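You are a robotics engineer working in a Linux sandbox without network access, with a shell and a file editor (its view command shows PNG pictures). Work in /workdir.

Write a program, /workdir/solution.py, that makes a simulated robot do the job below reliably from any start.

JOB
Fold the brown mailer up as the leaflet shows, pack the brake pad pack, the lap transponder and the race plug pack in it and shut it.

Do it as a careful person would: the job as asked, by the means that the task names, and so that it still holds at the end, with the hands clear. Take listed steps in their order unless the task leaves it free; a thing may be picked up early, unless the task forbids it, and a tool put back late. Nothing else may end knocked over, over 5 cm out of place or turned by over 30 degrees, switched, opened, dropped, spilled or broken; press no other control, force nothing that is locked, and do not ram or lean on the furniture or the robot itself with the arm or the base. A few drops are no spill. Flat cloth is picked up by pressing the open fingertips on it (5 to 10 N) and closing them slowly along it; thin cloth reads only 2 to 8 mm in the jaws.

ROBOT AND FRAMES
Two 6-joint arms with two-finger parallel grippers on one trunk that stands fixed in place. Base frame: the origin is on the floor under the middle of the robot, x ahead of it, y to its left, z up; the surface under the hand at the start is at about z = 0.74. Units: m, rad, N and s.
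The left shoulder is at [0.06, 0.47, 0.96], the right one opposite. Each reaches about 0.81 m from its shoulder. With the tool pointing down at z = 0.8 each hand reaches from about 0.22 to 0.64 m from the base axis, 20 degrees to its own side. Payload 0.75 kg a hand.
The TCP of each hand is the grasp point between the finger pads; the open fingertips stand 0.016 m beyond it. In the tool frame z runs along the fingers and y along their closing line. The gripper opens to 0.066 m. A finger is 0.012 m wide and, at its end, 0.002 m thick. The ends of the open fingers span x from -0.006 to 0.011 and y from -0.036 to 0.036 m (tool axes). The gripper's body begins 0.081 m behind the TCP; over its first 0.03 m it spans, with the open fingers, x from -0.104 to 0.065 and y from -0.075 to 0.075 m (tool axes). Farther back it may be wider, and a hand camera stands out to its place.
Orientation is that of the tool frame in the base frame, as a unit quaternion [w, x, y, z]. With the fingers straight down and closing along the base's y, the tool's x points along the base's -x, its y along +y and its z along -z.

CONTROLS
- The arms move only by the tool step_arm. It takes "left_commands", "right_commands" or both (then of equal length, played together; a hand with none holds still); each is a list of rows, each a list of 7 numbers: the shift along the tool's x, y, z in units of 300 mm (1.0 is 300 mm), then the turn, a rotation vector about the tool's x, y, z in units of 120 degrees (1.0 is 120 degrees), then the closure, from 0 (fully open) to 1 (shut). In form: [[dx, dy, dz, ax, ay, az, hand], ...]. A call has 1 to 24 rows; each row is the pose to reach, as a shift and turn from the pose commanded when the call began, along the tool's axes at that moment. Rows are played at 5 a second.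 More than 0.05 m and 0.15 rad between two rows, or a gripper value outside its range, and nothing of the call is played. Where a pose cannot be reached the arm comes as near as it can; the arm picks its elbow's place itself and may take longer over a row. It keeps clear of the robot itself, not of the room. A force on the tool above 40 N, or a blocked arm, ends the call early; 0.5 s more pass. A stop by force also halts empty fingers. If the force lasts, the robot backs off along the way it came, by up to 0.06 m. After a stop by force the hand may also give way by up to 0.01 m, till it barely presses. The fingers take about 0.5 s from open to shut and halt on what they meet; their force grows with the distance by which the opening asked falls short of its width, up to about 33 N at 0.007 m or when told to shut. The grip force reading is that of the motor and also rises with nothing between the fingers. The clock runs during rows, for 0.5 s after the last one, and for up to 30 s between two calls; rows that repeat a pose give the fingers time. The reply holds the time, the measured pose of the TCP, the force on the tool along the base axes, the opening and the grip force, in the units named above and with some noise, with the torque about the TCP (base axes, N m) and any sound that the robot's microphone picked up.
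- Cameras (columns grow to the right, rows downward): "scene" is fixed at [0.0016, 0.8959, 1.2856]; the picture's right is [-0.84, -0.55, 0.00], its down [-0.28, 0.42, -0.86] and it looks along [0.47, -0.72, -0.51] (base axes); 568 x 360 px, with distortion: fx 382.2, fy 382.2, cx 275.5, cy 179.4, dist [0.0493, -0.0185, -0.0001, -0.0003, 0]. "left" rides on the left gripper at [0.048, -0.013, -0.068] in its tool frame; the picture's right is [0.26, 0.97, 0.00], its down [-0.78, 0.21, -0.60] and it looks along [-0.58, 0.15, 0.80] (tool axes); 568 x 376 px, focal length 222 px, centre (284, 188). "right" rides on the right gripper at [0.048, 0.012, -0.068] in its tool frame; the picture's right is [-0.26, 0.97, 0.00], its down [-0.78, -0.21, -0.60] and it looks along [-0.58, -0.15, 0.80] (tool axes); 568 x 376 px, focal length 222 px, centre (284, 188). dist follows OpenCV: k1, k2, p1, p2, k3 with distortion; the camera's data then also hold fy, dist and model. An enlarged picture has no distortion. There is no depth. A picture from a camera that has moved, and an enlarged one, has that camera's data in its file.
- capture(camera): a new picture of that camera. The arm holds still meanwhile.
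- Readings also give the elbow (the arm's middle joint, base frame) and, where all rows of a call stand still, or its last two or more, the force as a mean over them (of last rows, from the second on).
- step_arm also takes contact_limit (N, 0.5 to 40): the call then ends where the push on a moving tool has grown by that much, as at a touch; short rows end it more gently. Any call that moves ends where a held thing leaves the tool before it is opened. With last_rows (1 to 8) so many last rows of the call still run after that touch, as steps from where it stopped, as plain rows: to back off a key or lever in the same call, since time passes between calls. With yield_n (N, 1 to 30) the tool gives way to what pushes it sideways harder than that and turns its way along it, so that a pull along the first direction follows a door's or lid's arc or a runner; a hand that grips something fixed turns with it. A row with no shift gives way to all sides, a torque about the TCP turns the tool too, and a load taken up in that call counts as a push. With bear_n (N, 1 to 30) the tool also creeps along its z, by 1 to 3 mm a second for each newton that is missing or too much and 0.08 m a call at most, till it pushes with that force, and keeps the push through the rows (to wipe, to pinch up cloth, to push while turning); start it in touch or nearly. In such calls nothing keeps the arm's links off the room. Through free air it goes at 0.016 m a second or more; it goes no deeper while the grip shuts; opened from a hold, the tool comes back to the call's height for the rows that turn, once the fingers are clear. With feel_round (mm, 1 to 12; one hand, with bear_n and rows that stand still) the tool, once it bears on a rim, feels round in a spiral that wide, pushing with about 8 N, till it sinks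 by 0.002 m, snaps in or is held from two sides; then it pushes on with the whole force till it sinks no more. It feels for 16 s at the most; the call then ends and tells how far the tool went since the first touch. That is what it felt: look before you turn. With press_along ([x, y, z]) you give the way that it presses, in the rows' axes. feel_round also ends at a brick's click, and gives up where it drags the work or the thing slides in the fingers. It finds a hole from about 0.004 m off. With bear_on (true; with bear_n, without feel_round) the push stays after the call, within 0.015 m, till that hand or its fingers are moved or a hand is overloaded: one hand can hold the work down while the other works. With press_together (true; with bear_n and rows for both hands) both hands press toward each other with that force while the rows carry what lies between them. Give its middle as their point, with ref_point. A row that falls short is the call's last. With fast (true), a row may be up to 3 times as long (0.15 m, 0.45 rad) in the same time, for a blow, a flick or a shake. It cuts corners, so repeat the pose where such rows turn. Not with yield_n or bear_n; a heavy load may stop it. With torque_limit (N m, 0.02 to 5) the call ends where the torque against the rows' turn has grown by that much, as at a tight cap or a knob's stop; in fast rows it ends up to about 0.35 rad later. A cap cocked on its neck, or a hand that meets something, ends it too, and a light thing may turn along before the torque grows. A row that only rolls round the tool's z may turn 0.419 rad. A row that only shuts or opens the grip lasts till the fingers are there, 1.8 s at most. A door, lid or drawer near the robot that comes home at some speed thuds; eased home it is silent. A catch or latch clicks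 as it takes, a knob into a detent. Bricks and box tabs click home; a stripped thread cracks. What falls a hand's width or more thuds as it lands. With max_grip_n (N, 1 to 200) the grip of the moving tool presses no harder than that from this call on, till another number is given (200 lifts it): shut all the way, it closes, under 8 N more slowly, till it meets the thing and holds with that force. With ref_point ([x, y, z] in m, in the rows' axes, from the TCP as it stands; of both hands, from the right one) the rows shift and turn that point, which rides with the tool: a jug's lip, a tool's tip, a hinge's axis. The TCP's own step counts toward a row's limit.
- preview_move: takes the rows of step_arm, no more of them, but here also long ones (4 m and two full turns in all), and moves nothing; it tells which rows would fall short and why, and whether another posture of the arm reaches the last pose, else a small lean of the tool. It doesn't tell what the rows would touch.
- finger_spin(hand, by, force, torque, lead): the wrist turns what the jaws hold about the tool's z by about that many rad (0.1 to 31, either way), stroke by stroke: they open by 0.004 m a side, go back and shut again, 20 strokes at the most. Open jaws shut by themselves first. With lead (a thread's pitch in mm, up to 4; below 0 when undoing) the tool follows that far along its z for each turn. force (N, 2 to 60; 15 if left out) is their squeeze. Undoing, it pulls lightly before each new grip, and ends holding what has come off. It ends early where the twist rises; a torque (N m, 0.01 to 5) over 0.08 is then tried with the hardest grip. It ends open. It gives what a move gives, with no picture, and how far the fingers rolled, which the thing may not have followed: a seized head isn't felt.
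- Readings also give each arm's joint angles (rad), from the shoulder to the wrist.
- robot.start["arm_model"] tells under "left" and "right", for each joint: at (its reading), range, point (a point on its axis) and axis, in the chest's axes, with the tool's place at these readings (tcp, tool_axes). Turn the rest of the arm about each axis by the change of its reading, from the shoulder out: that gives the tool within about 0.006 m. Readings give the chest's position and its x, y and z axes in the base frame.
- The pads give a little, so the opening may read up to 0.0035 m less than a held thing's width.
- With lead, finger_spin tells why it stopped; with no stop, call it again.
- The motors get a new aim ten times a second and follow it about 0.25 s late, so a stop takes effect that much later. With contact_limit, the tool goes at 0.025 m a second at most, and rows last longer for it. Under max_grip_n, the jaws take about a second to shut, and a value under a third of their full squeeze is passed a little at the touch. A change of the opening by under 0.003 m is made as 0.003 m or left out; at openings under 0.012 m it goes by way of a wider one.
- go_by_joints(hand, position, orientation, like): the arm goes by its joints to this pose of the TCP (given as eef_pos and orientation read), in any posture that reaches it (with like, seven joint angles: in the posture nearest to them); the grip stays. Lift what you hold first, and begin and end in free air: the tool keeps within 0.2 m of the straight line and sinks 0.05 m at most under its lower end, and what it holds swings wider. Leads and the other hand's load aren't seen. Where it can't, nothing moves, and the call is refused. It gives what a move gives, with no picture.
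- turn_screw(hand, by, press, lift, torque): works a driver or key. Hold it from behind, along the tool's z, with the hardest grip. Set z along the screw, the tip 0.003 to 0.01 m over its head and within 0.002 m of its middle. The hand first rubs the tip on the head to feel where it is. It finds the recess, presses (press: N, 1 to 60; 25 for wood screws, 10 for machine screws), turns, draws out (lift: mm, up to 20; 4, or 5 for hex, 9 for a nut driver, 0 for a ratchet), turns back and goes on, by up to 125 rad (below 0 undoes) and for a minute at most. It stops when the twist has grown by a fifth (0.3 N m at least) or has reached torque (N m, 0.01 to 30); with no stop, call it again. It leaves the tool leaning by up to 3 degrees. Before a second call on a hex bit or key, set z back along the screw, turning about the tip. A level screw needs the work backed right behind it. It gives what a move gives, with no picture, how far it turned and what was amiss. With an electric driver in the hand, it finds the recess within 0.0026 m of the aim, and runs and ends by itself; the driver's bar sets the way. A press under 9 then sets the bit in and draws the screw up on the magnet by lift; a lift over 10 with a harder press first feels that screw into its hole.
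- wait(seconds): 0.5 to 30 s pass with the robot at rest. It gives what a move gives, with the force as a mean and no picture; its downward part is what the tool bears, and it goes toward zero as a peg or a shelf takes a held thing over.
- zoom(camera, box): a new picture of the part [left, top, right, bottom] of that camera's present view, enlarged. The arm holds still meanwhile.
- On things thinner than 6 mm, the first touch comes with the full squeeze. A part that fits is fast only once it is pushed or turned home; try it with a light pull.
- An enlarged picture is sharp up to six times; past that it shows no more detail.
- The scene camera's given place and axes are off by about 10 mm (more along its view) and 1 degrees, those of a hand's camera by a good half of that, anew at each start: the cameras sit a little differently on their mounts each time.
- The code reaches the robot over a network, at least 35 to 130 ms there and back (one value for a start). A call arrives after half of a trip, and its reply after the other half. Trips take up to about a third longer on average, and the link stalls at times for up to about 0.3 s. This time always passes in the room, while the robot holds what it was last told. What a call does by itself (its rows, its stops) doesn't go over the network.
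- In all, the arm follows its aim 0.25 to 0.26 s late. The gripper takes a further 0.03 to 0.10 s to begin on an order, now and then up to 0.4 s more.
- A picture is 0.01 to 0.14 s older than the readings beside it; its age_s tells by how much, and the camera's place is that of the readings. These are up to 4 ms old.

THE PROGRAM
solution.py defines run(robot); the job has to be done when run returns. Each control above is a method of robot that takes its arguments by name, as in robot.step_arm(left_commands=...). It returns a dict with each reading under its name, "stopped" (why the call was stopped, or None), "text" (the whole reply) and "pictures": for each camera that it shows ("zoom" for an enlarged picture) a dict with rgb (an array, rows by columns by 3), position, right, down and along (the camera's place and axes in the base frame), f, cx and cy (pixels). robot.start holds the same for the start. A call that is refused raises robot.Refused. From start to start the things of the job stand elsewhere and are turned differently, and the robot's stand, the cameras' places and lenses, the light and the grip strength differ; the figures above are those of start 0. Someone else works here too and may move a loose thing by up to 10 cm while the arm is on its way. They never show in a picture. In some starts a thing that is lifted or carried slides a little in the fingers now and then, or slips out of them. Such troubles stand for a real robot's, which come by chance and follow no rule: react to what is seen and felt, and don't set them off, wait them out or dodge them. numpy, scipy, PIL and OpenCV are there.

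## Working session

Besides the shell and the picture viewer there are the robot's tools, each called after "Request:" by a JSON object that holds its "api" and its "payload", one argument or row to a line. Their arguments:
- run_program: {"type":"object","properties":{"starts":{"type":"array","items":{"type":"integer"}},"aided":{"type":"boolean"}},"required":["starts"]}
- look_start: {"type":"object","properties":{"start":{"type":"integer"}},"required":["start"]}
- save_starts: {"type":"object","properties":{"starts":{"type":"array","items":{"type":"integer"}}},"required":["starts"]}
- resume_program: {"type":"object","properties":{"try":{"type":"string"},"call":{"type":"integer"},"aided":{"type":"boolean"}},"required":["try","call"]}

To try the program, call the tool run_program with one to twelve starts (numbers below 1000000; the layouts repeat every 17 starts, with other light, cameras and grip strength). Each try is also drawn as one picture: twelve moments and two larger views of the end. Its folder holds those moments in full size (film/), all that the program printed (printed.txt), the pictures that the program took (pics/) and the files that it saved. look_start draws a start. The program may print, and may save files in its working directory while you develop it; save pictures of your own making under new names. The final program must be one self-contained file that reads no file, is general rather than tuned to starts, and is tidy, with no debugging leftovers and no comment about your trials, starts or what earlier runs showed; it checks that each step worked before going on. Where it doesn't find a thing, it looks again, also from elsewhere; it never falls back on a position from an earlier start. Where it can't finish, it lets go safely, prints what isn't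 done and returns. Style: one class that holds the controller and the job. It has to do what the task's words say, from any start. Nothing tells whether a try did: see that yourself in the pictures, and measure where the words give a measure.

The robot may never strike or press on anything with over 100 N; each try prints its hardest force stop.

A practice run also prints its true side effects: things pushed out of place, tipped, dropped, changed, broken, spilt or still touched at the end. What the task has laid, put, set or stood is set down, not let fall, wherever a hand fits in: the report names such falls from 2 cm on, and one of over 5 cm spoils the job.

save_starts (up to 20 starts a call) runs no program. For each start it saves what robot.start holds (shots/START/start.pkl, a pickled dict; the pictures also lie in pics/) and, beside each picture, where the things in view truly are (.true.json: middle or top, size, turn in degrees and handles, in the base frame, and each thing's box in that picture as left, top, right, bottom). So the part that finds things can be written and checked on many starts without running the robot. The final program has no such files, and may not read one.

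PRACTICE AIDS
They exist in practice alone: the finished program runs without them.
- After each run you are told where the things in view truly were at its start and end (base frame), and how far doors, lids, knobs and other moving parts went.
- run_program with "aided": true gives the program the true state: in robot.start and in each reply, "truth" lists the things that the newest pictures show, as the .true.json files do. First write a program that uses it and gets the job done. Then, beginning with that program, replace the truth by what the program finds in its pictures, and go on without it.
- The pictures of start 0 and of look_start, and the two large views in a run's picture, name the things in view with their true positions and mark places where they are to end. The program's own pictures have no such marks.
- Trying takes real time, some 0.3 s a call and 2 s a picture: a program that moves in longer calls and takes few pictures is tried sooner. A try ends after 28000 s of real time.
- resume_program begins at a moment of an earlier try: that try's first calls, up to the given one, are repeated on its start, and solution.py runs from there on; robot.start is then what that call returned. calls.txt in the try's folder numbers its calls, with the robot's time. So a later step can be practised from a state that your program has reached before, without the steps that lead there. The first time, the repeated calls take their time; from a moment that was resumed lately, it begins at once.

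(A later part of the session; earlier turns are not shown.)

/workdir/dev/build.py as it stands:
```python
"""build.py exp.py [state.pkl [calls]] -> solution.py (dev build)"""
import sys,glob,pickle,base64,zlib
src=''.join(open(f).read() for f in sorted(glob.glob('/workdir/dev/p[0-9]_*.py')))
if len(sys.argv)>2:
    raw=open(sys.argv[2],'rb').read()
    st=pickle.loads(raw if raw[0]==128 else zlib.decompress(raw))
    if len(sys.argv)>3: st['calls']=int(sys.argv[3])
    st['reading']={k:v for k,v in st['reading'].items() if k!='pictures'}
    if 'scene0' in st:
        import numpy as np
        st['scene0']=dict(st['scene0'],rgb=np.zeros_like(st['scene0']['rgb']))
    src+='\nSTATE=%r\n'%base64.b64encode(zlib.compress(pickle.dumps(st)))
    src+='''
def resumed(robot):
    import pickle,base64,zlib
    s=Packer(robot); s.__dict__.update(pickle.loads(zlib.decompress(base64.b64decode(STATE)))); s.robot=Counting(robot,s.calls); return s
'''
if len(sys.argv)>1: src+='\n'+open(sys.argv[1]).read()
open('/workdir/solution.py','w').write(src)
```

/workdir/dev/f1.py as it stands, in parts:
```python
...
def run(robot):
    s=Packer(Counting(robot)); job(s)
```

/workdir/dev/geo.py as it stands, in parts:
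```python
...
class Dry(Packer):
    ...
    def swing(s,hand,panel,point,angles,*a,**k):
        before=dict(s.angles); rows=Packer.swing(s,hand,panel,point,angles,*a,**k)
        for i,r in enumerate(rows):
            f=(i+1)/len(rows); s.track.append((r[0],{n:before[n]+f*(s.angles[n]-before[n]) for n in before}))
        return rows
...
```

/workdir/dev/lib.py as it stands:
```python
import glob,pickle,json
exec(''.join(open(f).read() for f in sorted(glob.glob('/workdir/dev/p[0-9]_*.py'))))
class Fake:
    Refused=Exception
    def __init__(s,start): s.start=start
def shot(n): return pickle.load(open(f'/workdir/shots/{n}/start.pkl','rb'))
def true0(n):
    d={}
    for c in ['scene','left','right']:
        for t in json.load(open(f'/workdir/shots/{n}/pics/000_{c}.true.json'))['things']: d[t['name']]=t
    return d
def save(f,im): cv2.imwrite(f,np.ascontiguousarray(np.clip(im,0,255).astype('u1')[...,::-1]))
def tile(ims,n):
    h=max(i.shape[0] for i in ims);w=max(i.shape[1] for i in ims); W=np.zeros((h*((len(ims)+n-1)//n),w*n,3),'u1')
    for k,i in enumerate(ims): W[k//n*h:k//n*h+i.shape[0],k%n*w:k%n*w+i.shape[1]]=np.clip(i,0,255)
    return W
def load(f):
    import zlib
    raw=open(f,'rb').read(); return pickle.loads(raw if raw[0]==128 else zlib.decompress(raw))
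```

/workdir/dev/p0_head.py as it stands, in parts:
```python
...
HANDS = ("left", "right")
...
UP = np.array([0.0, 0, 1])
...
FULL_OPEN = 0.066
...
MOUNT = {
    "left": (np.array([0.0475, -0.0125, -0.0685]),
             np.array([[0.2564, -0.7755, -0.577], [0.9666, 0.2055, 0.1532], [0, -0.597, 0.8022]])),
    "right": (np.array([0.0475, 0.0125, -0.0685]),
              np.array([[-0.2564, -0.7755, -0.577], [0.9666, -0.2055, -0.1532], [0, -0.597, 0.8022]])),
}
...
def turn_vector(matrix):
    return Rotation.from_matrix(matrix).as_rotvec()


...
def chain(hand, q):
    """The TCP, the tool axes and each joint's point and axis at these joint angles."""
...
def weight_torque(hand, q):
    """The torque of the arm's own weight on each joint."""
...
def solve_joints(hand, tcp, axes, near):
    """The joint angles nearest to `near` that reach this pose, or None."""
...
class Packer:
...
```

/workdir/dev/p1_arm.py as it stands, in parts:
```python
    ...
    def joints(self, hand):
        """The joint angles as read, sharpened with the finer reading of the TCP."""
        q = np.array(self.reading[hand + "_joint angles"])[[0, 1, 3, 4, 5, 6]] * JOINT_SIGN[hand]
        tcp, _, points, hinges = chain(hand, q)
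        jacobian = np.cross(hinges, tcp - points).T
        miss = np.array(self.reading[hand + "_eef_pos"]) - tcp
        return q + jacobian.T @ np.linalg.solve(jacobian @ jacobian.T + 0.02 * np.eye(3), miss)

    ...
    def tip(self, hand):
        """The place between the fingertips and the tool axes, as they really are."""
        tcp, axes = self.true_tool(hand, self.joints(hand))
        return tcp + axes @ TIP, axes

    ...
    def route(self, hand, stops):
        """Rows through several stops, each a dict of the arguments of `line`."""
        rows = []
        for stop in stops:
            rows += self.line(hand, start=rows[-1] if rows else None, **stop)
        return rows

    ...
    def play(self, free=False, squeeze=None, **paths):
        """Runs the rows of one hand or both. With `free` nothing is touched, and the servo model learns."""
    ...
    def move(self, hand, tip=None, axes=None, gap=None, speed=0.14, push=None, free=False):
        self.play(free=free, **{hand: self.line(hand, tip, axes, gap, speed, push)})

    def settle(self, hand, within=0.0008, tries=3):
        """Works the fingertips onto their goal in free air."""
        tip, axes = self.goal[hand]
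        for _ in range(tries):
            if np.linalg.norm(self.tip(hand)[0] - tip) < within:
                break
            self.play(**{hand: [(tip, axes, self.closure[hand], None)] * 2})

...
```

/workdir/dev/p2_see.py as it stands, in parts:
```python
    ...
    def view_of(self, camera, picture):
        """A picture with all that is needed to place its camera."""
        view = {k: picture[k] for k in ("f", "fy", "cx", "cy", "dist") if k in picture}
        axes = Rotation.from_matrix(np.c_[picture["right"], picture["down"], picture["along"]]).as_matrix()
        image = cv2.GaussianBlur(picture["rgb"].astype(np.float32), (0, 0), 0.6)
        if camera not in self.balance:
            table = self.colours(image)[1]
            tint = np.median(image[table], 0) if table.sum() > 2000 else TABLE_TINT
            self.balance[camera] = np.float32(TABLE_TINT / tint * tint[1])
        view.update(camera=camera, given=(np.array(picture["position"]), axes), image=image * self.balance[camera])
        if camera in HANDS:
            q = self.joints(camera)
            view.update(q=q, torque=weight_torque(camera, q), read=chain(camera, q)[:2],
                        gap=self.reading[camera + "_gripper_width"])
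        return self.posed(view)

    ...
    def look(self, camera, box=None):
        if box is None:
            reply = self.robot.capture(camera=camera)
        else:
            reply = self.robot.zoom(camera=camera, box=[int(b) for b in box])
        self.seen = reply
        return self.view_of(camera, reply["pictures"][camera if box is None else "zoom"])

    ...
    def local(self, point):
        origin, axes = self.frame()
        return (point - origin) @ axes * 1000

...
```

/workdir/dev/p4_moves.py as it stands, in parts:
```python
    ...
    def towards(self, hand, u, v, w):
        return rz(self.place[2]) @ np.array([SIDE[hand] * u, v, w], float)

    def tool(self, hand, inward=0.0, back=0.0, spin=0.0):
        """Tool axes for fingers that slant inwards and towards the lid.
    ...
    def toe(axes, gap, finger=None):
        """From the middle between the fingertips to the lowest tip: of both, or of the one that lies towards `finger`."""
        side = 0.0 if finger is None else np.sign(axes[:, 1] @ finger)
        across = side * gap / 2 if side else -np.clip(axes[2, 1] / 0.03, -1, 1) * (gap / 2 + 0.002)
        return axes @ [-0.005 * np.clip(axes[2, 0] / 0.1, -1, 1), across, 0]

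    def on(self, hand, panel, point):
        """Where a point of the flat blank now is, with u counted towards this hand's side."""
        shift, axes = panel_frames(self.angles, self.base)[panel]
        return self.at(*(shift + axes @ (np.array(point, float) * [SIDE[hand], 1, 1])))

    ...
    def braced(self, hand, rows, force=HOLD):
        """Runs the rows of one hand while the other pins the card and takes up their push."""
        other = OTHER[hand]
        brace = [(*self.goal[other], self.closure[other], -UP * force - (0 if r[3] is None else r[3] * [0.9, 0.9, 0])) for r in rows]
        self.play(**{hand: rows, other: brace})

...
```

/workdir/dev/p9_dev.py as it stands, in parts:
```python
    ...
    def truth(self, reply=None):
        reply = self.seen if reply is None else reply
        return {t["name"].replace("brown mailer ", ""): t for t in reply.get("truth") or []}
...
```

```bash
cd /workdir && mkdir -p data && for s in 0 2 7; do mkdir -p data/047_$s; cp runs/047_start$s/o*.pkl data/047_$s/; done; du -sh data; df -h . | tail -1; for s in 7 0 2; do echo "== $s"; cut -c1-220 runs/047_start$s/printed.txt; done; ls runs/047_start7 runs/047_start7/pics | head -150 | tr '\n' ' '; cat dev/pics.py
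```

```text
33M	data
/dev/vda        252G  1.8G   80G   3% /
== 7
survey 0.80 0/inf 27/0.33 0/inf 1/12.42 24/0.14 5/2.61 194/0.13 132/0.28 136/0.10 11/0.40 246/0.14 50/0.13 49/0.14
place [ 0.3023 -0.1602 -1.7806] bench [0. 0. 0.] {'brake pad pack': array([0.422, 0.186, 0.132]), 'lap transponder': array([ 0.449, -0.448,  2.924]), 'race plug pack': array([ 0.225, -0.438,  1.341])}
pick brake pad pack left 0.86 [-0.001  0.002 -0.031]
   lifted l [-367.1   42.5   39.3]/[-1.9 -1.9 -3.2] g49.2 F[-1. -0. -8.]
aside brake pad pack [0.49  0.3   0.101] [0.491 0.301 0.125]
slid 28 28 [-0.001  -0.017  -0.0252]
slid 5 5 [ 0.0008 -0.0026 -0.0113]
survey 0.95 238/0.23 216/0.22 190/0.25 204/0.50 175/0.33 193/0.19 211/0.23 227/0.26 200/0.27 230/0.28 111/0.23 145/0.29 274/0.11 31/0.84 30/1.79
gauge [-0.0034  0.0038  0.0068]
[ready t=73 #71]  | M [4. 3. 2.] -0.4 t0 | l [-153.4   -6.5  138.7]/[0. 0. 0.] r [150.9  -2.3 137.7]/[0. 0. 0.]
[obs:back t=81 #74]  | M [4. 3. 2.] -0.4 t0 | l [ 4.4 92.9  5.3]/[ 0.5  0.9 -0.7] r [  7.5 -78.   62.4]/[-2.5  0.   2.4]
[raised t=94 #80] FW=0.9 | M [4. 3. 2.] -0.4 t0 | l [ 4.7 92.6  5.4]/[ 0.8  0.6 -0.5] r [ 17.2  -5.8 103.8]/[17.  26.4 -6.2]
[obs:back t=97 #83]  | M [4. 3. 2.] -0.4 t0 | l [ 4.5 92.7  5.3]/[ 0.6  0.7 -0.6] r [  0.3 -79.1  45.4]/[ 0.  -0.6 -2.6]
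[raised t=113 #92]  | M [5. 3. 2.] -0.4 t0 | l [ 4.8 92.3  5.5]/[ 0.9  0.3 -0.4] r [ 19.5   4.2 109.8]/[19.2 28.8 -8.2]
[obs:back t=116 #95]  | M [5. 3. 2.] -0.4 t0 | l [ 4.7 92.5  5.2]/[ 0.8  0.5 -0.7] r [ -0.7 -78.5  45.4]/[-1.1 -0.2 -2.8]
[raised t=129 #101] FW=-0.1 | M [4. 3. 2.] -0.4 t0 | l [ 4.1 92.2  5.6]/[ 1.2  0.2 -0.4] r [ 20.3  11.4 117.8]/[20.3 28.  -7.6]
[obs:back t=133 #104]  | M [4. 3. 2.] -0.4 t0 | l [ 4.  92.4  5.3]/[ 1.1  0.4 -0.6] r [  0.2 -80.2  45.2]/[ 0.2 -1.7 -2.9]
[raised t=146 #110]  | M [4. 3. 2.] -0.4 t0 | l [ 4.8 91.4  5.8]/[ 1.9 -0.6 -0.2] r [ 22.5  13.7 115.5]/[21.9 30.3 -9.9]
[obs:back t=150 #113]  | M [4. 3. 2.] -0.4 t0 | l [ 4.5 91.5  5.6]/[ 1.6 -0.5 -0.4] r [  0.7 -78.8  45.5]/[ 0.2 -0.3 -2.4]
Traceback (most recent call last):
  File "solution.py", line 1518, in run
    s=Packer(Counting(robot)); job(s)
                               ~~~^^^
  File "solution.py", line 1516, in job
    s.start_front(h); s.fold_front(h); s.start_back(OTHER[h]); s.fold_back(OTHER[h])
    ~~~~~~~~~~~~~^^^
  File "solution.py", line 1144, in start_front
    raise Stuck("the front edge did not come up")
<run_path>.Stuck: the front edge did not come up
== 0
survey 0.84 232/0.25 0/inf 142/0.16 0/inf 143/0.14 32/0.11 114/0.25 198/0.12 170/0.19 187/0.12 294/0.12 54/0.13 49/0.12
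place [0.4817 0.1971 0.5791] bench [0. 0. 0.] {'brake pad pack': array([0.305, 0.514, 1.159]), 'lap transponder': array([ 0.479, -0.115,  0.219]), 'race plug pack': array([ 0.521, -0.262,  1.944])}
pick race plug pack right 0.73 [-0.001 -0.002  0.01 ]
   lifted r [-221.8 -405.3   40.9]/[-1.8  1.7 -6.6] g23.2 F[ 0. -1. -7.]
aside race plug pack [ 0.55  -0.28   1.954] [ 0.549 -0.284  1.968]
pick lap transponder right 0.79 [-0.001 -0.003 -0.036]
   lifted r [-177.8 -261.    37.3]/[-2.8  0.  -6.2] g41.4 F[ 6.  2. -7.]
aside lap transponder [ 0.43  -0.32  -0.516] [ 0.43  -0.321  2.624]
slid 19 73 [0.0075 0.0168 0.104 ]
slid 44 59 [0.0266 0.0089 0.2428]
slid 25 25 [0.0224 0.0002 0.1792]
slid 9 9 [ 0.008  -0.0008  0.0633]
slid 5 5 [ 0.0036 -0.0008  0.0253]
slid 3 3 [ 0.0015 -0.0007  0.0133]
survey 0.94 205/0.19 213/0.24 212/0.17 187/0.39 192/0.30 181/0.31 215/0.24 208/0.19 217/0.18 208/0.22 154/0.25 132/0.20 276/0.11 54/1.53 20/1.89
gauge [-0.0004  0.0016  0.0123]
[ready t=138 #108]  | M [2. 0. 2.] -0.7 t0 | l [-150.3   -3.7  139.4]/[0. 0. 0.] r [148.6  -7.4 139.8]/[0. 0. 0.]
[obs:back t=146 #111]  | M [2. 0. 2.] -0.7 t0 | l [ 6.2 92.4  5.1]/[ 2.3  0.4 -0.8] r [ 10.6 -78.8  60.6]/[ 0.6 -0.8  0.6]
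[raised t=161 #119]  | M [ 3. -1.  2.] 0.3 t1 | l [ 6.3 92.   5.1]/[ 2.4  0.  -0.8] r [ 17.3  -6.6 103.5]/[17.4 24.3 -6.4]
[obs:back t=164 #122]  | M [ 3. -1.  2.] 0.3 t1 | l [ 6.3 92.1  5.2]/[ 2.4  0.1 -0.8] r [ -0.2 -77.7  44.6]/[-0.2 -0.7 -3.4]
[raised t=178 #129]  | M [2. 0. 2.] -0.7 t0 | l [ 7.5 92.8  5. ]/[ 3.  -0.1 -0.9] r [ 42.   42.3 108.4]/[21.3 25.1 -8.7]
[obs:back t=182 #132]  | M [2. 0. 2.] -0.7 t0 | l [ 7.4 92.9  5. ]/[ 2.9 -0.  -0.9] r [ 19.7 -35.5  42.9]/[-1.   0.4 -3.8]
[raised t=199 #142] BW=2.5 | M [2. 0. 4.] -0.7 t3 | l [ 7.7 92.5  5.1]/[ 3.2 -0.4 -0.8] r [ 19.   11.4 114.7]/[ 20.5  26.7 -10. ]
[obs:back t=202 #145]  | M [2. 0. 4.] -0.7 t3 | l [ 7.6 92.7  5.1]/[ 3.1 -0.2 -0.9] r [ -1.1 -77.2  44.9]/[ 0.4 -0.5 -2.1]
[raised t=218 #154] BW=48.3 FW=6.1 LOW=4.5 ROW=2.7 | M [ 2. 18. 42.] -0.7 t49 | l [ 7.9 92.7  5.3]/[ 3.4 -0.3 -0.7] r [  0.8 -14.  116.2]/[ 2.4  3.5 -6.7]
[obs:back t=222 #157] BW=17.6 FW=0.8 LOW=3.3 | M [ 2.  2. 18.] -0.7 t18 | l [ 7.7 92.6  5.1]/[ 3.2 -0.3 -0.8] r [ -1.9 -76.6  41.1]/[-0.3  0.8 -3.1]
[under t=227 #161] LOW=1.0 ROW=1.0 | M [ 3.  4. 19.] -0.7 t18 | l [-26.9  18.4  28. ]/[3.3 1.4 3.9] r [ 19.6 -68.3  53.4]/[-2.4  0.6  1.6]
[obs:front t=230 #163] FW=49.4 | M [3. 3. 1.] 0.3 t0 | l [-28.3  15.8   5.6]/[ 1.9 -1.2 -0.5] r [ 21.8 -57.1  50.3]/[-0.2 -2.8  0.3]
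[72 t=237 #166] FW=67.9 | M [2. 0. 1.] -0.7 t0 | l [-28.9  13.5   5.6]/[ 2.2 -1.1 -0.5] r [ 17.6 -42.9  55.5]/[-4.4 -4.3 -0.4]
[obs:front t=242 #170] BW=18.3 FW=37.3 | M [2. 1. 1.] -0.7 t0 | l [-28.1  40.8   5. ]/[ 0.7  1.8 -0.6] r [ 21.3 -67.3  31.4]/[-0.7  0.3  0.6]
[front over t=255 #174] FW=147.0 LFE=-27.9 RFE=-27.9 ROW=0.3 | M [2. 1. 1.] 0.3 t0 | l [-28.4  40.8   4.6]/[ 0.4  2.8 -0.9] r [26.3 -5.4 33.2]/[0.9 2.5 3.3]
[obs:front,back,left front ear,right front ear t=264 #181] FW=86.3 LFE=-13.1 RFE=-13.1 | M [ 3.  5. 19.] 0.3 t19 | 
[obs:back t=269 #184]  | M [2. 2. 1.] 0.3 t0 | l [-149.6  140.6  100.8]/[0.4 0.6 0.8] r [ -3.4 -12.2   2.7]/[ 1.   0.8 -2.4]
[72 t=283 #188] BW=68.8 LLW=11.5 lid=6.7 | M [2. 0. 1.] -0.7 t0 | l [-109.2   55.8  126.1]/[-1.4  0.9 -3.6] r [ -3.9 -14.1   2.9]/[ 0.9  0.8 -2.3]
[obs:back t=294 #195] LLW=1.4 lid=0.7 | M [1. 0. 2.] -0.7 t0 | l [-170.   157.7   79.8]/[-1.8  1.9 -1.6] r [187.8  14.8   4.6]/[-0.9 -0.2 -0.8]
[back over t=314 #201] BW=148.3 FW=82.4 LBE=-27.8 LLW=0.0 lid=7.2 RBE=-27.8 | M [2. 1. 1.] -0.7 t0 | l [ 1.8 -2.7 39.2]/[ 11.8 -13.3   9.2] r [188.8  15.2   4.6]/[-1.   0.3 -0.9]
[obs:back,lid,front t=326 #209] LOW=0.0 RBE=-12.4 | M [2. 1. 1.] -0.7 t0 | 
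== 2
survey 0.92 39/0.12 56/0.19 0/inf 61/0.20 76/0.15 71/0.14 203/0.11 169/0.10 222/0.13 194/0.11 273/0.10 50/0.12 49/0.12
place [ 0.2918 -0.066  -1.8405] bench [-0.01    0.033   0.2618] {'brake pad pack': array([0.363, 0.302, 1.911]), 'lap transponder': array([ 0.269, -0.397,  0.23 ]), 'race plug pack': array([ 0.392, -0.286,  0.365])}
pick brake pad pack left 0.95 [ 0.001 -0.     0.054]
   lifted l [-373.9  -30.7   40.3]/[-0.7 -1.9 -2.2] g49.3 F[-1.  1. -8.]
aside brake pad pack [0.37  0.36  1.965] [0.369 0.362 1.95 ]
slid 36 36 [-0.0118 -0.0124 -0.0839]
slid 6 6 [-0.0027 -0.0006 -0.0168]
survey 0.94 223/0.13 248/0.12 199/0.23 188/0.18 189/0.46 194/0.11 221/0.34 174/0.16 194/0.24 197/0.25 155/0.31 70/0.13 315/0.14 9/0.06 13/0.28
gauge [-0.0014 -0.0009  0.0004]
[ready t=78 #71]  | M [-1.  2.  2.] -0.0 t0 | l [-114.1   36.4  138.7]/[0. 0. 0.] r [179.1 -36.2 138.4]/[0. 0. 0.]
[obs:back t=86 #74]  | M [-1.  2.  2.] -0.0 t0 | l [ 4.6 91.7  5.8]/[ 0.7 -0.3 -0.1] r [  9.1 -78.3  63. ]/[-0.9 -0.3  3. ]
[raised t=101 #81] BW=38.1 FW=5.7 LOW=3.5 ROW=3.5 | M [-1. 14. 35.] -0.0 t38 | l [ 5.1 92.   6. ]/[ 1.2 -0.   0.1] r [ -0.1 -33.2 105.7]/[ 0.2 -2.5 -4.3]
[obs:back t=104 #84] BW=14.3 FW=1.0 LOW=2.8 ROW=2.8 | M [-0.  4. 15.] -0.0 t14 | l [ 5.2 92.   5.8]/[ 1.3 -0.  -0.2] r [  0.5 -77.1  45.1]/[ 0.8 -0.3 -2.9]
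[under t=109 #88] LOW=1.2 ROW=1.2 | M [ 1.  4. 15.] -0.0 t15 | l [-25.2  18.6  26.7]/[5.  1.6 2.6] r [ 19.6 -70.3  43.7]/[-2.4  0.9  1.4]
[obs:front t=112 #90] FW=34.9 | M [0. 5. 1.] 2.0 t0 | l [-27.6  17.    6.2]/[ 2.6 -0.   0.1] r [ 21.9 -64.7  39. ]/[-0.1 -0.   1. ]
[72 t=120 #93] FW=67.0 | M [-0.  2.  1.] -0.0 t0 | l [-28.1  14.1   6.2]/[ 2.7 -0.1  0.2] r [ 16.2 -42.9  54.5]/[-5.8 -4.2 -1.4]
[obs:front t=126 #97] BW=12.0 FW=36.7 | M [-0.  2.  1.] -0.0 t0 | l [-27.1  41.4   5.7]/[1.7 2.4 0.1] r [ 23.1 -68.5  31.6]/[ 1.1 -0.9  0.7]
[front over t=140 #101] FW=149.0 LFE=-36.6 LOW=0.2 RFE=-36.6 ROW=0.3 | M [0. 4. 1.] -0.0 t0 | l [-27.3  42.8   5.5]/[ 1.5  3.8 -0. ] r [28.1 -5.2 32.3]/[2.8 2.6 2.4]
[obs:front,back,left front ear,right front ear t=148 #108] FW=87.5 LFE=-17.7 RFE=-17.7 | M [ 1.  5. 13.] -0.0 t12 | 
[obs:back t=154 #111]  | M [1. 4. 1.] -0.0 t0 | l [-149.   141.7  100.6]/[1.  1.7 0.6] r [ -4.8 -13.2   4.9]/[-0.4 -0.2 -0.2]
[72 t=169 #115] BW=67.6 LLW=11.1 lid=7.4 | M [-1.  2.  1.] -0.0 t0 | l [-109.3   56.3  126.4]/[-1.6  1.3 -3.3] r [ -6.6 -15.7   4.9]/[-0.4 -0.1 -0.2]
[obs:back t=180 #122] LLW=1.2 lid=0.6 | M [-2.  3.  2.] -0.0 t0 | l [-170.5  155.3   80.8]/[-2.3 -0.6 -0.5] r [189.2  17.6   5.5]/[0.4 2.6 0. ]
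[back over t=201 #128] BW=148.9 FW=83.5 LBE=-30.1 LLW=0.0 lid=5.6 RBE=-30.1 | M [-0.  3.  1.] -0.0 t0 | l [ 2.  -2.2 38.7]/[ 12.  -12.8   8.8] r [190.9  16.5   5.2]/[ 0.5  3.  -0.2]
[obs:back,lid,front t=213 #136] RBE=-13.6 | M [-0.  3.  1.] -0.0 t0 | 
runs/047_start7: calls.txt film film.png o020.pkl o024.pkl o070.pkl o071.pkl o074.pkl o080.pkl o083.pkl o092.pkl o095.pkl o101.pkl o104.pkl o110.pkl o113.pkl pics printed.txt room.png s101.pkl s104.pkl s110.pkl s113.pkl s20.pkl s71.pkl s74.pkl s80.pkl s83.pkl s92.pkl s95.pkl solution.py  runs/047_start7/pics: 000_left.json 000_left.png 000_right.json 000_right.png 000_scene.json 000_scene.png 004_left.json 004_left.png 005_right.json 005_right.png 008_left.json 008_left.png 009_right.json 009_right.png 011_left.json 011_left.png 012_right.json 012_right.png 013_zoom.json 013_zoom.png 014_zoom.json 014_zoom.png 017_left.json 017_left.png 018_right.json 018_right.png 020_left.json 020_left.png 021_right.json 021_right.png 022_scene.json 022_scene.png 027_left.json 027_left.png 036_left.json 036_left.png 040_left.json 040_left.png 041_right.json 041_right.png 042_scene.json 042_scene.png 049_left.json 049_left.png 050_right.json 050_right.png 051_scene.json 051_scene.png 056_left.json 056_left.png 057_right.json 057_right.png 058_scene.json 058_scene.png 060_left.json 060_left.png 061_right.json 061_right.png 063_left.json 063_left.png 064_right.json 064_right.png 067_left.json 067_left.png 068_right.json 068_right.png 069_zoom.json 069_zoom.png 070_zoom.json 070_zoom.png 072_left.json 072_left.png 073_right.json 073_right.png 076_left.json 076_left.png 077_right.json 077_right.png 079_left.json 079_left.png 080_right.json 080_right.png 081_scene.json 081_scene.png 082_zoom.json 082_zoom.png 086_right.json 086_right.png 094_right.json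 094_right.png 098_right.json 098_right.png 109_right.json 109_right.png 113_right.json 113_right.png 120_right.json 120_right.png 124_right.json 124_right.png 131_right.json 131_right.png 134_right.json 134_right.png """pics.py run first count cols [scale] : montage of the run's pictures (negative first counts from the end)"""
import sys,glob,cv2,numpy as np
run=glob.glob('/workdir/runs/%03d_*'%int(sys.argv[1]))[0]; fs=sorted(glob.glob(run+'/pics/*.png'),key=lambda f:int(f.split('/')[-1].split('_')[0]))
if len(sys.argv)>6: fs=[f for f in fs if any(k in f for k in sys.argv[6].split(','))]
a=int(sys.argv[2]); n=int(sys.argv[3]); c=int(sys.argv[4]); sc=float(sys.argv[5]) if len(sys.argv)>5 else 1
fs=fs[a:][:n]; ims=[cv2.resize(cv2.imread(f),None,fx=sc,fy=sc,interpolation=cv2.INTER_AREA) for f in fs]
h=max(i.shape[0] for i in ims);w=max(i.shape[1] for i in ims); W=np.zeros((h*((len(ims)+c-1)//c),w*c,3),'u1')
for k,(i,f) in enumerate(zip(ims,fs)):
    i=(255*(i/255.)**.8).astype('u1'); cv2.putText(i,f.split('/')[-1][:-4],(3,14),0,.45,(0,255,255),1); W[k//c*h:k//c*h+i.shape[0],k%c*w:k%c*w+i.shape[1]]=i
cv2.imwrite('/tmp/a.png',W)
```

```bash
cd /workdir && cat > dev/pics.py <<'E'
"""pics.py run[_startN] first count cols [scale] [filter]: montage of the run's pictures (negative first counts from the end)"""
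import sys,glob,cv2,numpy as np
r=sys.argv[1].split('_'); run=glob.glob('/workdir/runs/%03d_start%s'%(int(r[0]),r[1] if len(r)>1 else '*'))[0]; fs=sorted(glob.glob(run+'/pics/*.png'),key=lambda f:int(f.split('/')[-1].split('_')[0]))
if len(sys.argv)>6: fs=[f for f in fs if any(k in f.split('/')[-1] for k in sys.argv[6].split(','))]
a=int(sys.argv[2]); n=int(sys.argv[3]); c=int(sys.argv[4]); sc=float(sys.argv[5]) if len(sys.argv)>5 else 1
fs=fs[a:][:n]; ims=[cv2.resize(cv2.imread(f),None,fx=sc,fy=sc,interpolation=cv2.INTER_AREA) for f in fs]
h=max(i.shape[0] for i in ims);w=max(i.shape[1] for i in ims); W=np.zeros((h*((len(ims)+c-1)//c),w*c,3),'u1')
for k,(i,f) in enumerate(zip(ims,fs)):
    i=(255*(i/255.)**.8).astype('u1'); cv2.putText(i,f.split('/')[-1][:-4],(3,14),0,.45,(0,255,255),1); W[k//c*h:k//c*h+i.shape[0],k%c*w:k%c*w+i.shape[1]]=i
cv2.imwrite('/tmp/a.png',W)
E
python3 dev/pics.py 47_7 0 9 3 1 013_zoom,014_zoom,069_zoom,070_zoom,086_,094_,098_,113_,124_
```

```text
(no output)
```

View /tmp/a.png

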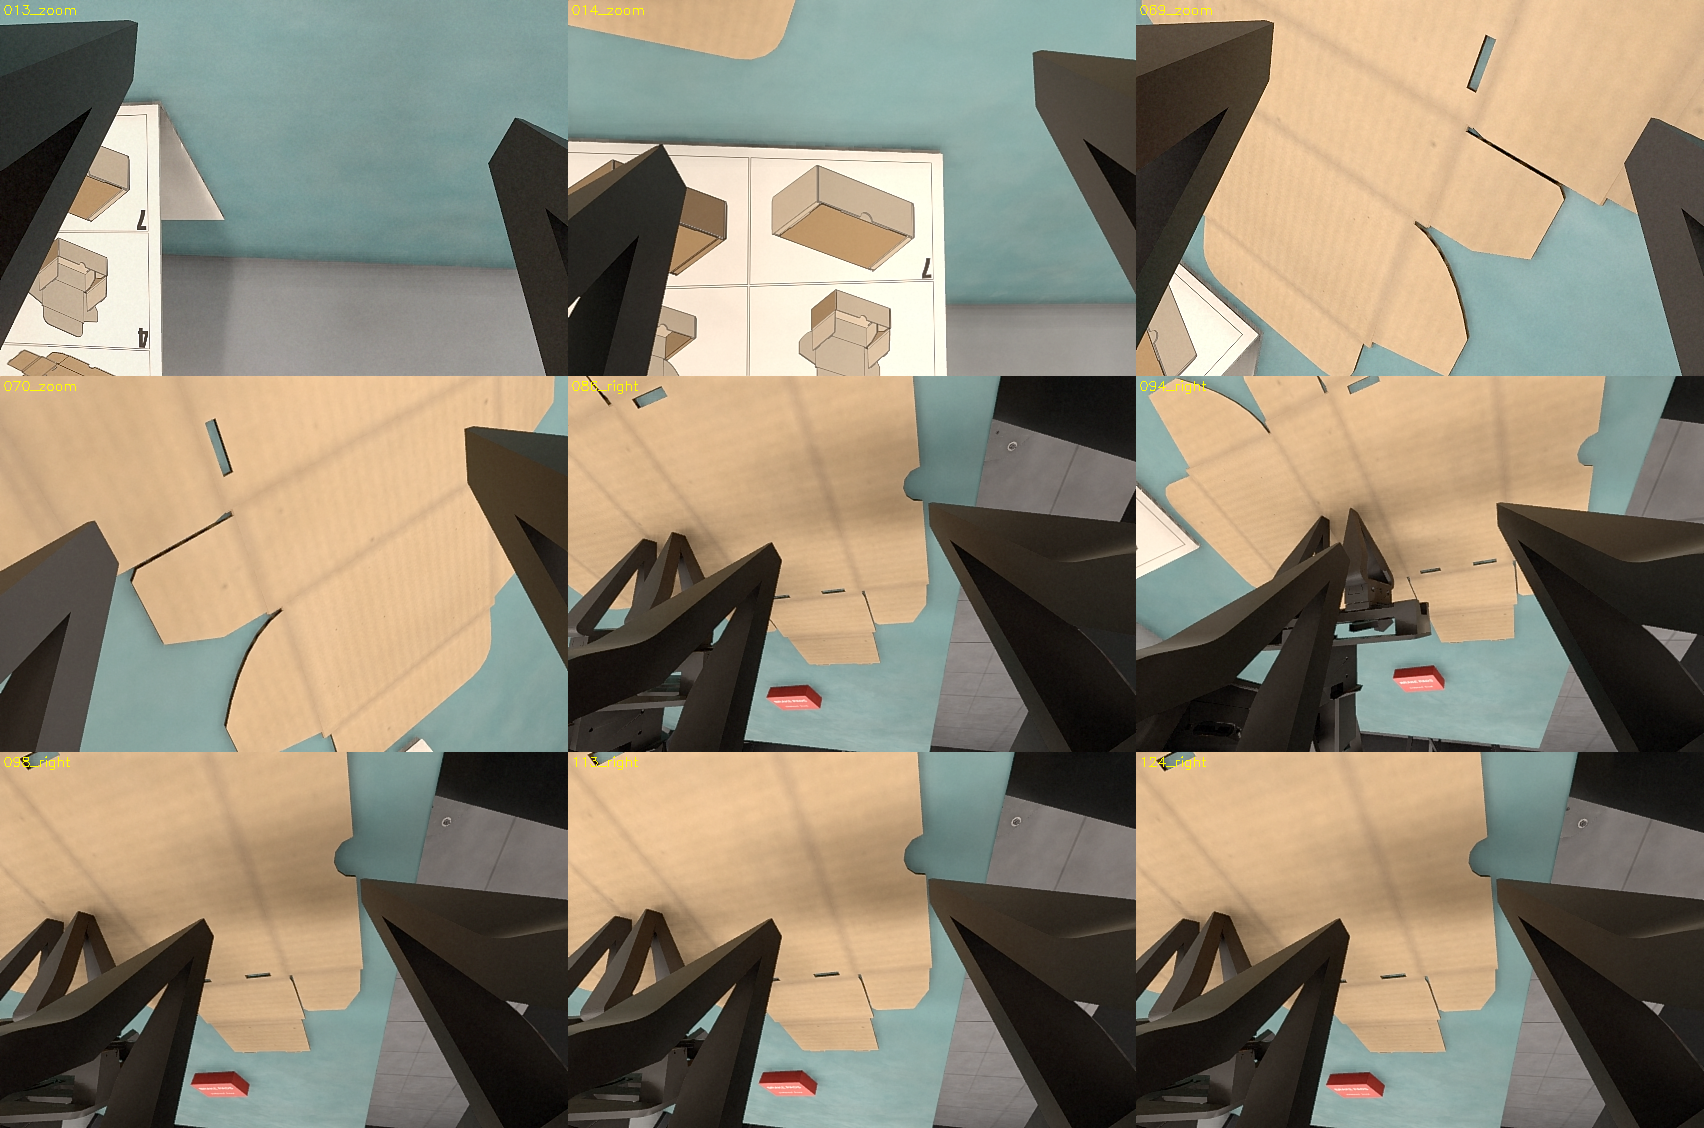

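```bash
cd /workdir && grep -n MOUNT dev/p*.py; cat runs/047_start7/pics/070_zoom.json; echo; sed -n 66,82p runs/047_start7/calls.txt | cut -c1-200; python3 - <<'E'
exec(open('/workdir/dev/lib.py').read())
for f in ('data/047_7/o020.pkl','data/047_7/o070.pkl','data/047_0/o107.pkl'):
    d=pickle.load(open(f,'rb'))
    for v in d['views']:
        if v['camera'] in HANDS:
            t,A=v['read']; at,ax=v['given']; print(v['camera'],((A.T@(at-t)-MOUNT[v['camera']][0])*1000).round(2),(turn_vector(Rotation.from_matrix(MOUNT[v['camera']][1]).as_matrix().T@A.T@ax)*1000).round(1))
E
```

```text
dev/p0_head.py:63:MOUNT = {
{"position": [0.3261, -0.1602, 0.9251], "right": [0.2573, 0.8025, 0.5383], "down": [0.7667, -0.5087, 0.3918], "along": [0.5882, 0.3119, -0.7461], "f": 524.5, "cx": 284.0, "cy": 196.3, "age_s": 0.032}
66 69.0 s capture
67 73.2 s step_arm
68 73.2 s capture
69 73.3 s capture
70 73.3 s capture
71 74.3 s zoom
72 78.3 s step_arm
73 80.8 s step_arm
74 80.9 s capture
75 82.2 s step_arm
76 84.0 s step_arm
77 85.5 s step_arm
78 90.3 s step_arm
79 93.8 s wait
80 93.9 s capture
81 95.8 s step_arm
82 96.8 s step_arm
left [-0.17  0.26  0.52] [-1.4  1.9 -1.5]
right [ 1.52  0.15 -0.42] [-0.9  3.3 -0.6]
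left [-0.22  0.24  0.79] [-2.3  0.6  1. ]
right [ 0.96  0.03 -0.15] [-1.7  1.6  1.1]
left [-0.35  0.13  0.6 ] [-0.5  0.9  0.7]
right [ 0.96  0.16 -0.08] [-0.8  1.  -0.1]
left [-0.4   0.14  0.44] [-0.1  1.2 -1.5]
right [ 1.29  0.37 -0.17] [-0.6  2.   0.2]
left [-0.29  0.19  0.26] [-0.2  3.3 -0.2]
right [ 1.43 -0.22 -0.5 ] [-0.2 -0.4 -1.2]
left [-0.55  0.06  0.32] [ 0.7  1.9 -1.4]
right [ 1.44  0.24 -0.44] [ 1.1 -0.1  0.7]
left [-0.08  0.28  0.6 ] [-1.5  2.1  1. ]
right [ 1.1  -0.1  -0.31] [-2.8  2.2 -1.8]
left [-0.57 -0.13  0.36] [ 0.1  1.3 -3.5]
right [ 1.02  0.69 -0.65] [1.6 1.1 3.3]
left [-0.24  0.29  0.47] [0.8 0.7 1.8]
right [ 1.29 -0.02 -0.35] [-1.6  0.6 -0.9]
left [-0.45  0.76  0.09] [1.4 1.6 1. ]
right [ 1.38 -0.63 -0.54] [ 1.   1.6 -1.4]
left [-0.36  0.05  0.28] [-1.9  1.8 -2. ]
right [ 1.54 -0.25 -0.41] [ 0.7 -1.7 -1.3]
left [-0.39  0.28  0.43] [ 0.7 -0.4  0.5]
right [ 1.28  0.11 -0.64] [ 0.2 -1.9  3.7]
left [-0.36 -0.08  0.28] [ 0.1 -1.8  1.5]
right [ 1.55  0.2  -0.  ] [-0.9 -3.7  4.2]
left [-0.43 -0.3   0.46] [ 2.2  0.2 -0.7]
right [ 0.95  0.4  -0.11] [ 0.5 -1.3  6.8]
left [-0.24  0.25  0.48] [ 0.5 -5.1  3.8]
right [ 1.66  0.21 -0.16] [-0.8 -1.8  1.9]
left [-0.55  0.59  0.13] [ 1.6 -2.7 -0.1]
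right [ 1.1  -0.52 -0.96] [-0.8 -2.1  1.4]
left [-0.4   0.04  0.49] [-0.4 -1.1  2.9]
right [ 1.01 -0.16 -0.33] [-2.2 -2.3  2.5]
```

```bash
cd /workdir && python3 - <<'E'
exec(open('/workdir/dev/lib.py').read())
for h in HANDS:
    out=[]
    for n in range(17):
        s=Packer(Fake(shot(n))); v=s.view_of(h,s.reading['pictures'][h]); t,A=v['read']; at,ax=v['given']
        out.append(np.r_[(A.T@(at-t)-MOUNT[h][0])*1000,turn_vector(Rotation.from_matrix(MOUNT[h][1]).as_matrix().T@A.T@ax)*1000,v['f']])
    print(h,np.mean(out,0).round(2),np.std(out,0).round(2))
    for r in ('047_0','047_2','047_7'):
        out=[]
        for f in glob.glob('data/%s/o*.pkl'%r):
            for v in pickle.load(open(f,'rb'))['views']:
                if v['camera']==h:
                    t,A=v['read']; at,ax=v['given']; out.append(np.r_[(A.T@(at-t)-MOUNT[h][0])*1000,turn_vector(Rotation.from_matrix(MOUNT[h][1]).as_matrix().T@A.T@ax)*1000])
        print('  ',r,len(out),np.median(out,0).round(2),np.std(out,0).round(2))
print(shot(3)['chest position'],shot(3)['chest axes'],shot(9)['chest position'],shot(9)['chest axes'])
E
```

```text
left [ -0.33   0.11   0.38  -0.27   0.03   0.26 221.8 ] [0.16 0.12 0.18 1.   1.14 1.13 0.  ]
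   047_0 17 [-0.34  0.05  0.45  1.18 -1.59  1.54] [0.15 0.21 0.13 0.92 1.24 1.39]
   047_2 18 [-0.33  0.19  0.34 -1.31 -0.61 -0.58] [0.24 0.26 0.17 1.21 1.03 1.83]
   047_7 12 [-0.36  0.17  0.45 -0.14  1.42 -0.8 ] [0.14 0.21 0.18 1.11 0.75 1.79]
right [  1.27   0.02  -0.39  -0.41  -0.05   0.92 221.8 ] [0.16 0.14 0.13 1.2  0.9  0.94 0.  ]
   047_0 31 [ 1.26  0.11 -0.43 -0.28 -1.27  2.46] [0.2  0.19 0.19 0.75 1.01 1.18]
   047_2 23 [ 1.25  0.05 -0.37  1.05 -0.69 -0.26] [0.16 0.28 0.21 1.71 1.05 1.49]
   047_7 20 [ 1.34  0.02 -0.38 -1.    0.53 -0.73] [0.24 0.26 0.14 1.1  1.06 1.21]
[-0.0, 0.0001, 0.9599] [[1.0, 0.0, 0.0], [0.0, 1.0, 0.0], [0.0, 0.0, 1.0]] [0.0001, 0.0001, 0.9599] [[1.0, 0.0, 0.0], [0.0, 1.0, 0.0], [0.0, 0.0, 1.0]]
```

```bash
cd /workdir && python3 - <<'E'
import re
p='dev/p0_head.py'; s=open(p).read()
s=s.replace("[0.0475, -0.0125, -0.0685]","[0.04717, -0.01239, -0.06812]").replace("[0.0475, 0.0125, -0.0685]","[0.04877, 0.01252, -0.06889]"); open(p,'w').write(s)
p='dev/p2_see.py'; s=open(p).read()
s=s.replace('''            q = self.joints(camera)
            view.update(q=q, torque=weight_torque(camera, q), read=chain(camera, q)[:2],
                        gap=self.reading[camera + "_gripper_width"])
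''','''            tool = axes @ Rotation.from_matrix(MOUNT[camera][1]).as_matrix().T
            read = view["given"][0] - tool @ MOUNT[camera][0], tool
            q = solve_joints(camera, *read, self.joints(camera))
            view.update(q=q, torque=weight_torque(camera, q), read=read, gap=self.reading[camera + "_gripper_width"])
''')
open(p,'w').write(s)
E
cat > dev/g1.py <<'E'
def trial(s,hand,tilt,dn,force,edge=(0,-103.7),angle=16,pic=False):
    axes=s.tool(hand,0,tilt,0); panel,crease,way='front','back',(0,1)
    along=s.towards(hand,0,1,0); s.angles['back']=0
    point=(*edge,0); toe=s.toe(axes,FULL_OPEN,-along)
    touch=s.on(hand,panel,point)-toe; clear,down=touch-along*.008,-dn*UP
    def T(): 
        t,A=s.tip(hand); return s.local(t+s.toe(A,FULL_OPEN,-along)).round(1)
    s.play(**{hand:s.route(hand,[dict(tip=clear+UP*.02,axes=axes,gap=FULL_OPEN),dict(tip=clear+UP*.005,speed=.07)])})
    s.settle(hand)
    s.play(**{hand:s.route(hand,[dict(tip=clear,speed=.025),dict(push=down)])}); a=T()
    s.play(**{hand:s.route(hand,[dict(tip=touch,speed=.015,push=down)])}); b=T()
    s.braced(hand,s.route(hand,[dict(push=along*force*k+down) for k in (.25,.5,.75,1,1)])); c=T()
    if pic: s.look(hand,[330,90,420,150])
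    shift,rows,push=(s.tip(hand)[0]-touch)*[1,1,0],[],np.r_[way,0]*force
    for to,step in ((.6,.3),(2,.7),(5,1.5)):
        rows+=s.swing(hand,panel,point,{crease:to},axes,FULL_OPEN,-along,push,step)
    s.braced(hand,[(r[0]+shift,*r[1:]) for r in rows]); d=T()
    s.look(hand,[330,90,420,150]); a1=s.truth().get('back wall',{}).get('now')
    rows=s.swing(hand,panel,point,{crease:angle},axes,FULL_OPEN,-along,push,2.5)
    s.braced(hand,[(r[0]+shift,*r[1:]) for r in rows]); e=T()
    s.look(hand); a2=s.truth().get('back wall',{}).get('now')
    print(tilt,dn,force,edge,'|',a,b,c,'|',d,a1,'|',e,a2)
    rows=s.swing(hand,panel,point,{crease:3},axes,FULL_OPEN,-along,push,4)
    s.braced(hand,[(r[0]+shift,*r[1:3],r[3]*k) for r,k in zip(rows,np.linspace(.8,0,len(rows)))])
    s.move(hand,s.goal[hand][0]-along*.012,speed=.04)
def run(robot):
    s=resumed(robot); s.base='back'
    for a in ((7,2,11),(7,6,11),(7,6,15),(14,2,11),(14,6,11),(0,6,11),(7,6,8)): trial(s,'right',*a,pic=True)
E
python3 dev/build.py dev/g1.py runs/047_start7/s74.pkl
```

```text
(no output)
```

Request:
{"api": "resume_program", "payload": {
  "try": "047_start7",
  "call": 74,
  "aided": true
}}

```text
start 7: the program ran to its end; ended at 172 s after 93 calls; force stops 0; side effects: post box back is still touched; picture: runs/048_start7/film.png
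truly, at the start (base frame, m): brown mailer middle [0.307, -0.162, 0.741], turned -102.0 degrees; brake pad pack middle [0.426, 0.186, 0.748], turned -173.0 degrees; brown mailer inside top [0.311, -0.163, 0.743], turned -102.0 degrees; lap transponder middle [0.445, -0.453, 0.749], turned 169.0 degrees; race plug pack middle [0.231, -0.442, 0.751], turned 79.0 degrees; brown mailer left front ear middle [0.249, -0.039, 0.741], turned to -0.0 degrees (shut 90.0, open 0.0); brown mailer left outer wall middle [0.331, -0.047, 0.741], turned to -0.0 degrees (shut 90.0, open 0.0); brown mailer left wall top middle [0.338, -0.014, 0.741], turned to 0.0 degrees (shut 90.0, open 0.0); brown mailer left inner wall middle [0.344, 0.017, 0.741], turned to 0.0 degrees (shut 90.0, open 0.0); brown mailer front wall middle [0.225, -0.145, 0.741], turned to -0.0 degrees (shut 90.0, open 0.0); brown mailer left back ear middle [0.409, -0.073, 0.741], turned to 0.0 degrees (shut 90.0, open 0.0); brown mailer right inner wall middle [0.269, -0.341, 0.741], turned to 0.0 degrees (shut 90.0, open 0.0); brown mailer right wall top middle [0.276, -0.31, 0.741], turned to 0.0 degrees (shut 90.0, open 0.0); brown mailer back wall middle [0.389, -0.179, 0.741], turned to -0.0 degrees (shut 90.0, open 0.0); brown mailer right outer wall middle [0.283, -0.278, 0.741], turned to -0.0 degrees (shut 90.0, open 0.0); brown mailer right back ear middle [0.365, -0.285, 0.741], turned to 0.0 degrees (shut 90.0, open 0.0)
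truly, at the end (base frame, m): brown mailer middle [0.379, -0.006, 0.742], turned -90.0 degrees; brake pad pack middle [0.494, 0.3, 0.748], turned -173.0 degrees; brown mailer inside top [0.383, -0.006, 0.743], turned -90.0 degrees; race plug pack middle [0.231, -0.442, 0.751], turned 79.0 degrees; brown mailer back wall middle [0.463, -0.007, 0.741], turned to -0.0 degrees (shut 90.0, open 0.0); brown mailer front wall middle [0.296, -0.006, 0.742], turned to 1.1 degrees (shut 90.0, open 0.0); brown mailer lid middle [0.545, -0.008, 0.742], turned to 0.1 degrees (shut 90.0, open 0.0); brown mailer left back ear middle [0.462, 0.102, 0.742], turned to 0.1 degrees (shut 90.0, open 0.0); brown mailer left front ear middle [0.298, 0.103, 0.742], turned to -0.0 degrees (shut 90.0, open 0.0); brown mailer right back ear middle [0.46, -0.116, 0.742], turned to 0.0 degrees (shut 90.0, open 0.0); brown mailer left lid wing middle [0.546, 0.091, 0.742], turned to 0.1 degrees (shut 90.0, open 0.0); brown mailer right lid wing middle [0.544, -0.106, 0.742], turned to 0.1 degrees (shut 90.0, open 0.0); brown mailer left outer wall middle [0.38, 0.112, 0.742], turned to 0.8 degrees (shut 90.0, open 0.0); brown mailer right outer wall middle [0.378, -0.124, 0.742], turned to 0.8 degrees (shut 90.0, open 0.0); brown mailer tuck flap middle [0.623, -0.008, 0.742], turned to -0.0 degrees (shut 90.0, open 0.0); brown mailer left wall top middle [0.38, 0.145, 0.742], turned to -0.0 degrees (shut 90.0, open 0.0)
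truly, parts that move: brown mailer left front ear turns from 90 (shut) to 0 (open) degrees: -0 at the start, -0 to -0 on the way, -0 at the end; brown mailer left outer wall turns from 90 (shut) to 0 (open) degrees: -0 at the start, -0 to 2.3 on the way, 0.8 at the end; brown mailer left wall top turns from 90 (shut) to 0 (open) degrees: 0 at the start, 0 to 0 on the way, -0 at the end; brown mailer left inner wall turns from 90 (shut) to 0 (open) degrees: 0 at the start, 0 to 0 on the way, 0 at the end; brown mailer front wall turns from 90 (shut) to 0 (open) degrees: -0 at the start, -0 to 5.7 on the way, 1.1 at the end; brown mailer left back ear turns from 90 (shut) to 0 (open) degrees: 0 at the start, 0 to 0.1 on the way, 0.1 at the end; brown mailer right inner wall turns from 90 (shut) to 0 (open) degrees: 0 at the start, 0 to 0 on the way, 0 at the end; brown mailer right wall top turns from 90 (shut) to 0 (open) degrees: 0 at the start, 0 to 0 on the way, -0 at the end
7 2 11 (0, -103.7) | [  -0.  -111.7   -0.9] [   0.5 -104.7    0.5] [ 14.7 -65.3   2.1] | [ 33.7 -26.4  14.4] -0.0 | [ 34.  -26.3  40.2] -0.0
7 6 11 (0, -103.7) | [   0.8 -111.9   -2.5] [   0.1 -111.9   -2.6] [   0.6 -105.4   -2.4] | [   0.8 -104.3   10.7] 4.5 | [  0.8 -99.5  39.1] 13.5
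7 6 15 (0, -103.7) | [   1.2 -112.5   -2.4] [   0.3 -112.4   -2.3] [   0.8 -104.6   -2.3] | [   1.3 -103.6   10.5] 4.6 | [  1.6 -98.5  40. ] 14.2
14 2 11 (0, -103.7) | [   1.3 -112.3   -2.1] [  -0.1 -105.6   -0.5] [   0.9 -104.1   -0.6] | [   1.4 -103.6    9.6] 3.7 | [  1.2 -98.5  40.5] 13.6
14 6 11 (0, -103.7) | [  -0.5 -111.2   -2. ] [  -1.  -111.1   -1.9] [   1.  -103.9   -2. ] | [   1.4 -103.3   10.4] 4.5 | [  1.3 -98.7  38.9] 13.9
0 6 11 (0, -103.7) | [  -0.8 -111.1    0.4] [  -1.8 -110.6    0.9] [   1.3 -104.2    0.7] | [ 17.  -65.1  13.6] -0.0 | [ 16.6 -63.3  40.3] -0.0
7 6 8 (0, -103.7) | [   0.2 -111.4   -2.6] [  -0.  -111.3   -2.5] [   1.1 -104.1   -2.5] | [   1.4 -103.5    9.1] 4.2 | [  1.2 -98.7  39.4] 14.0
```

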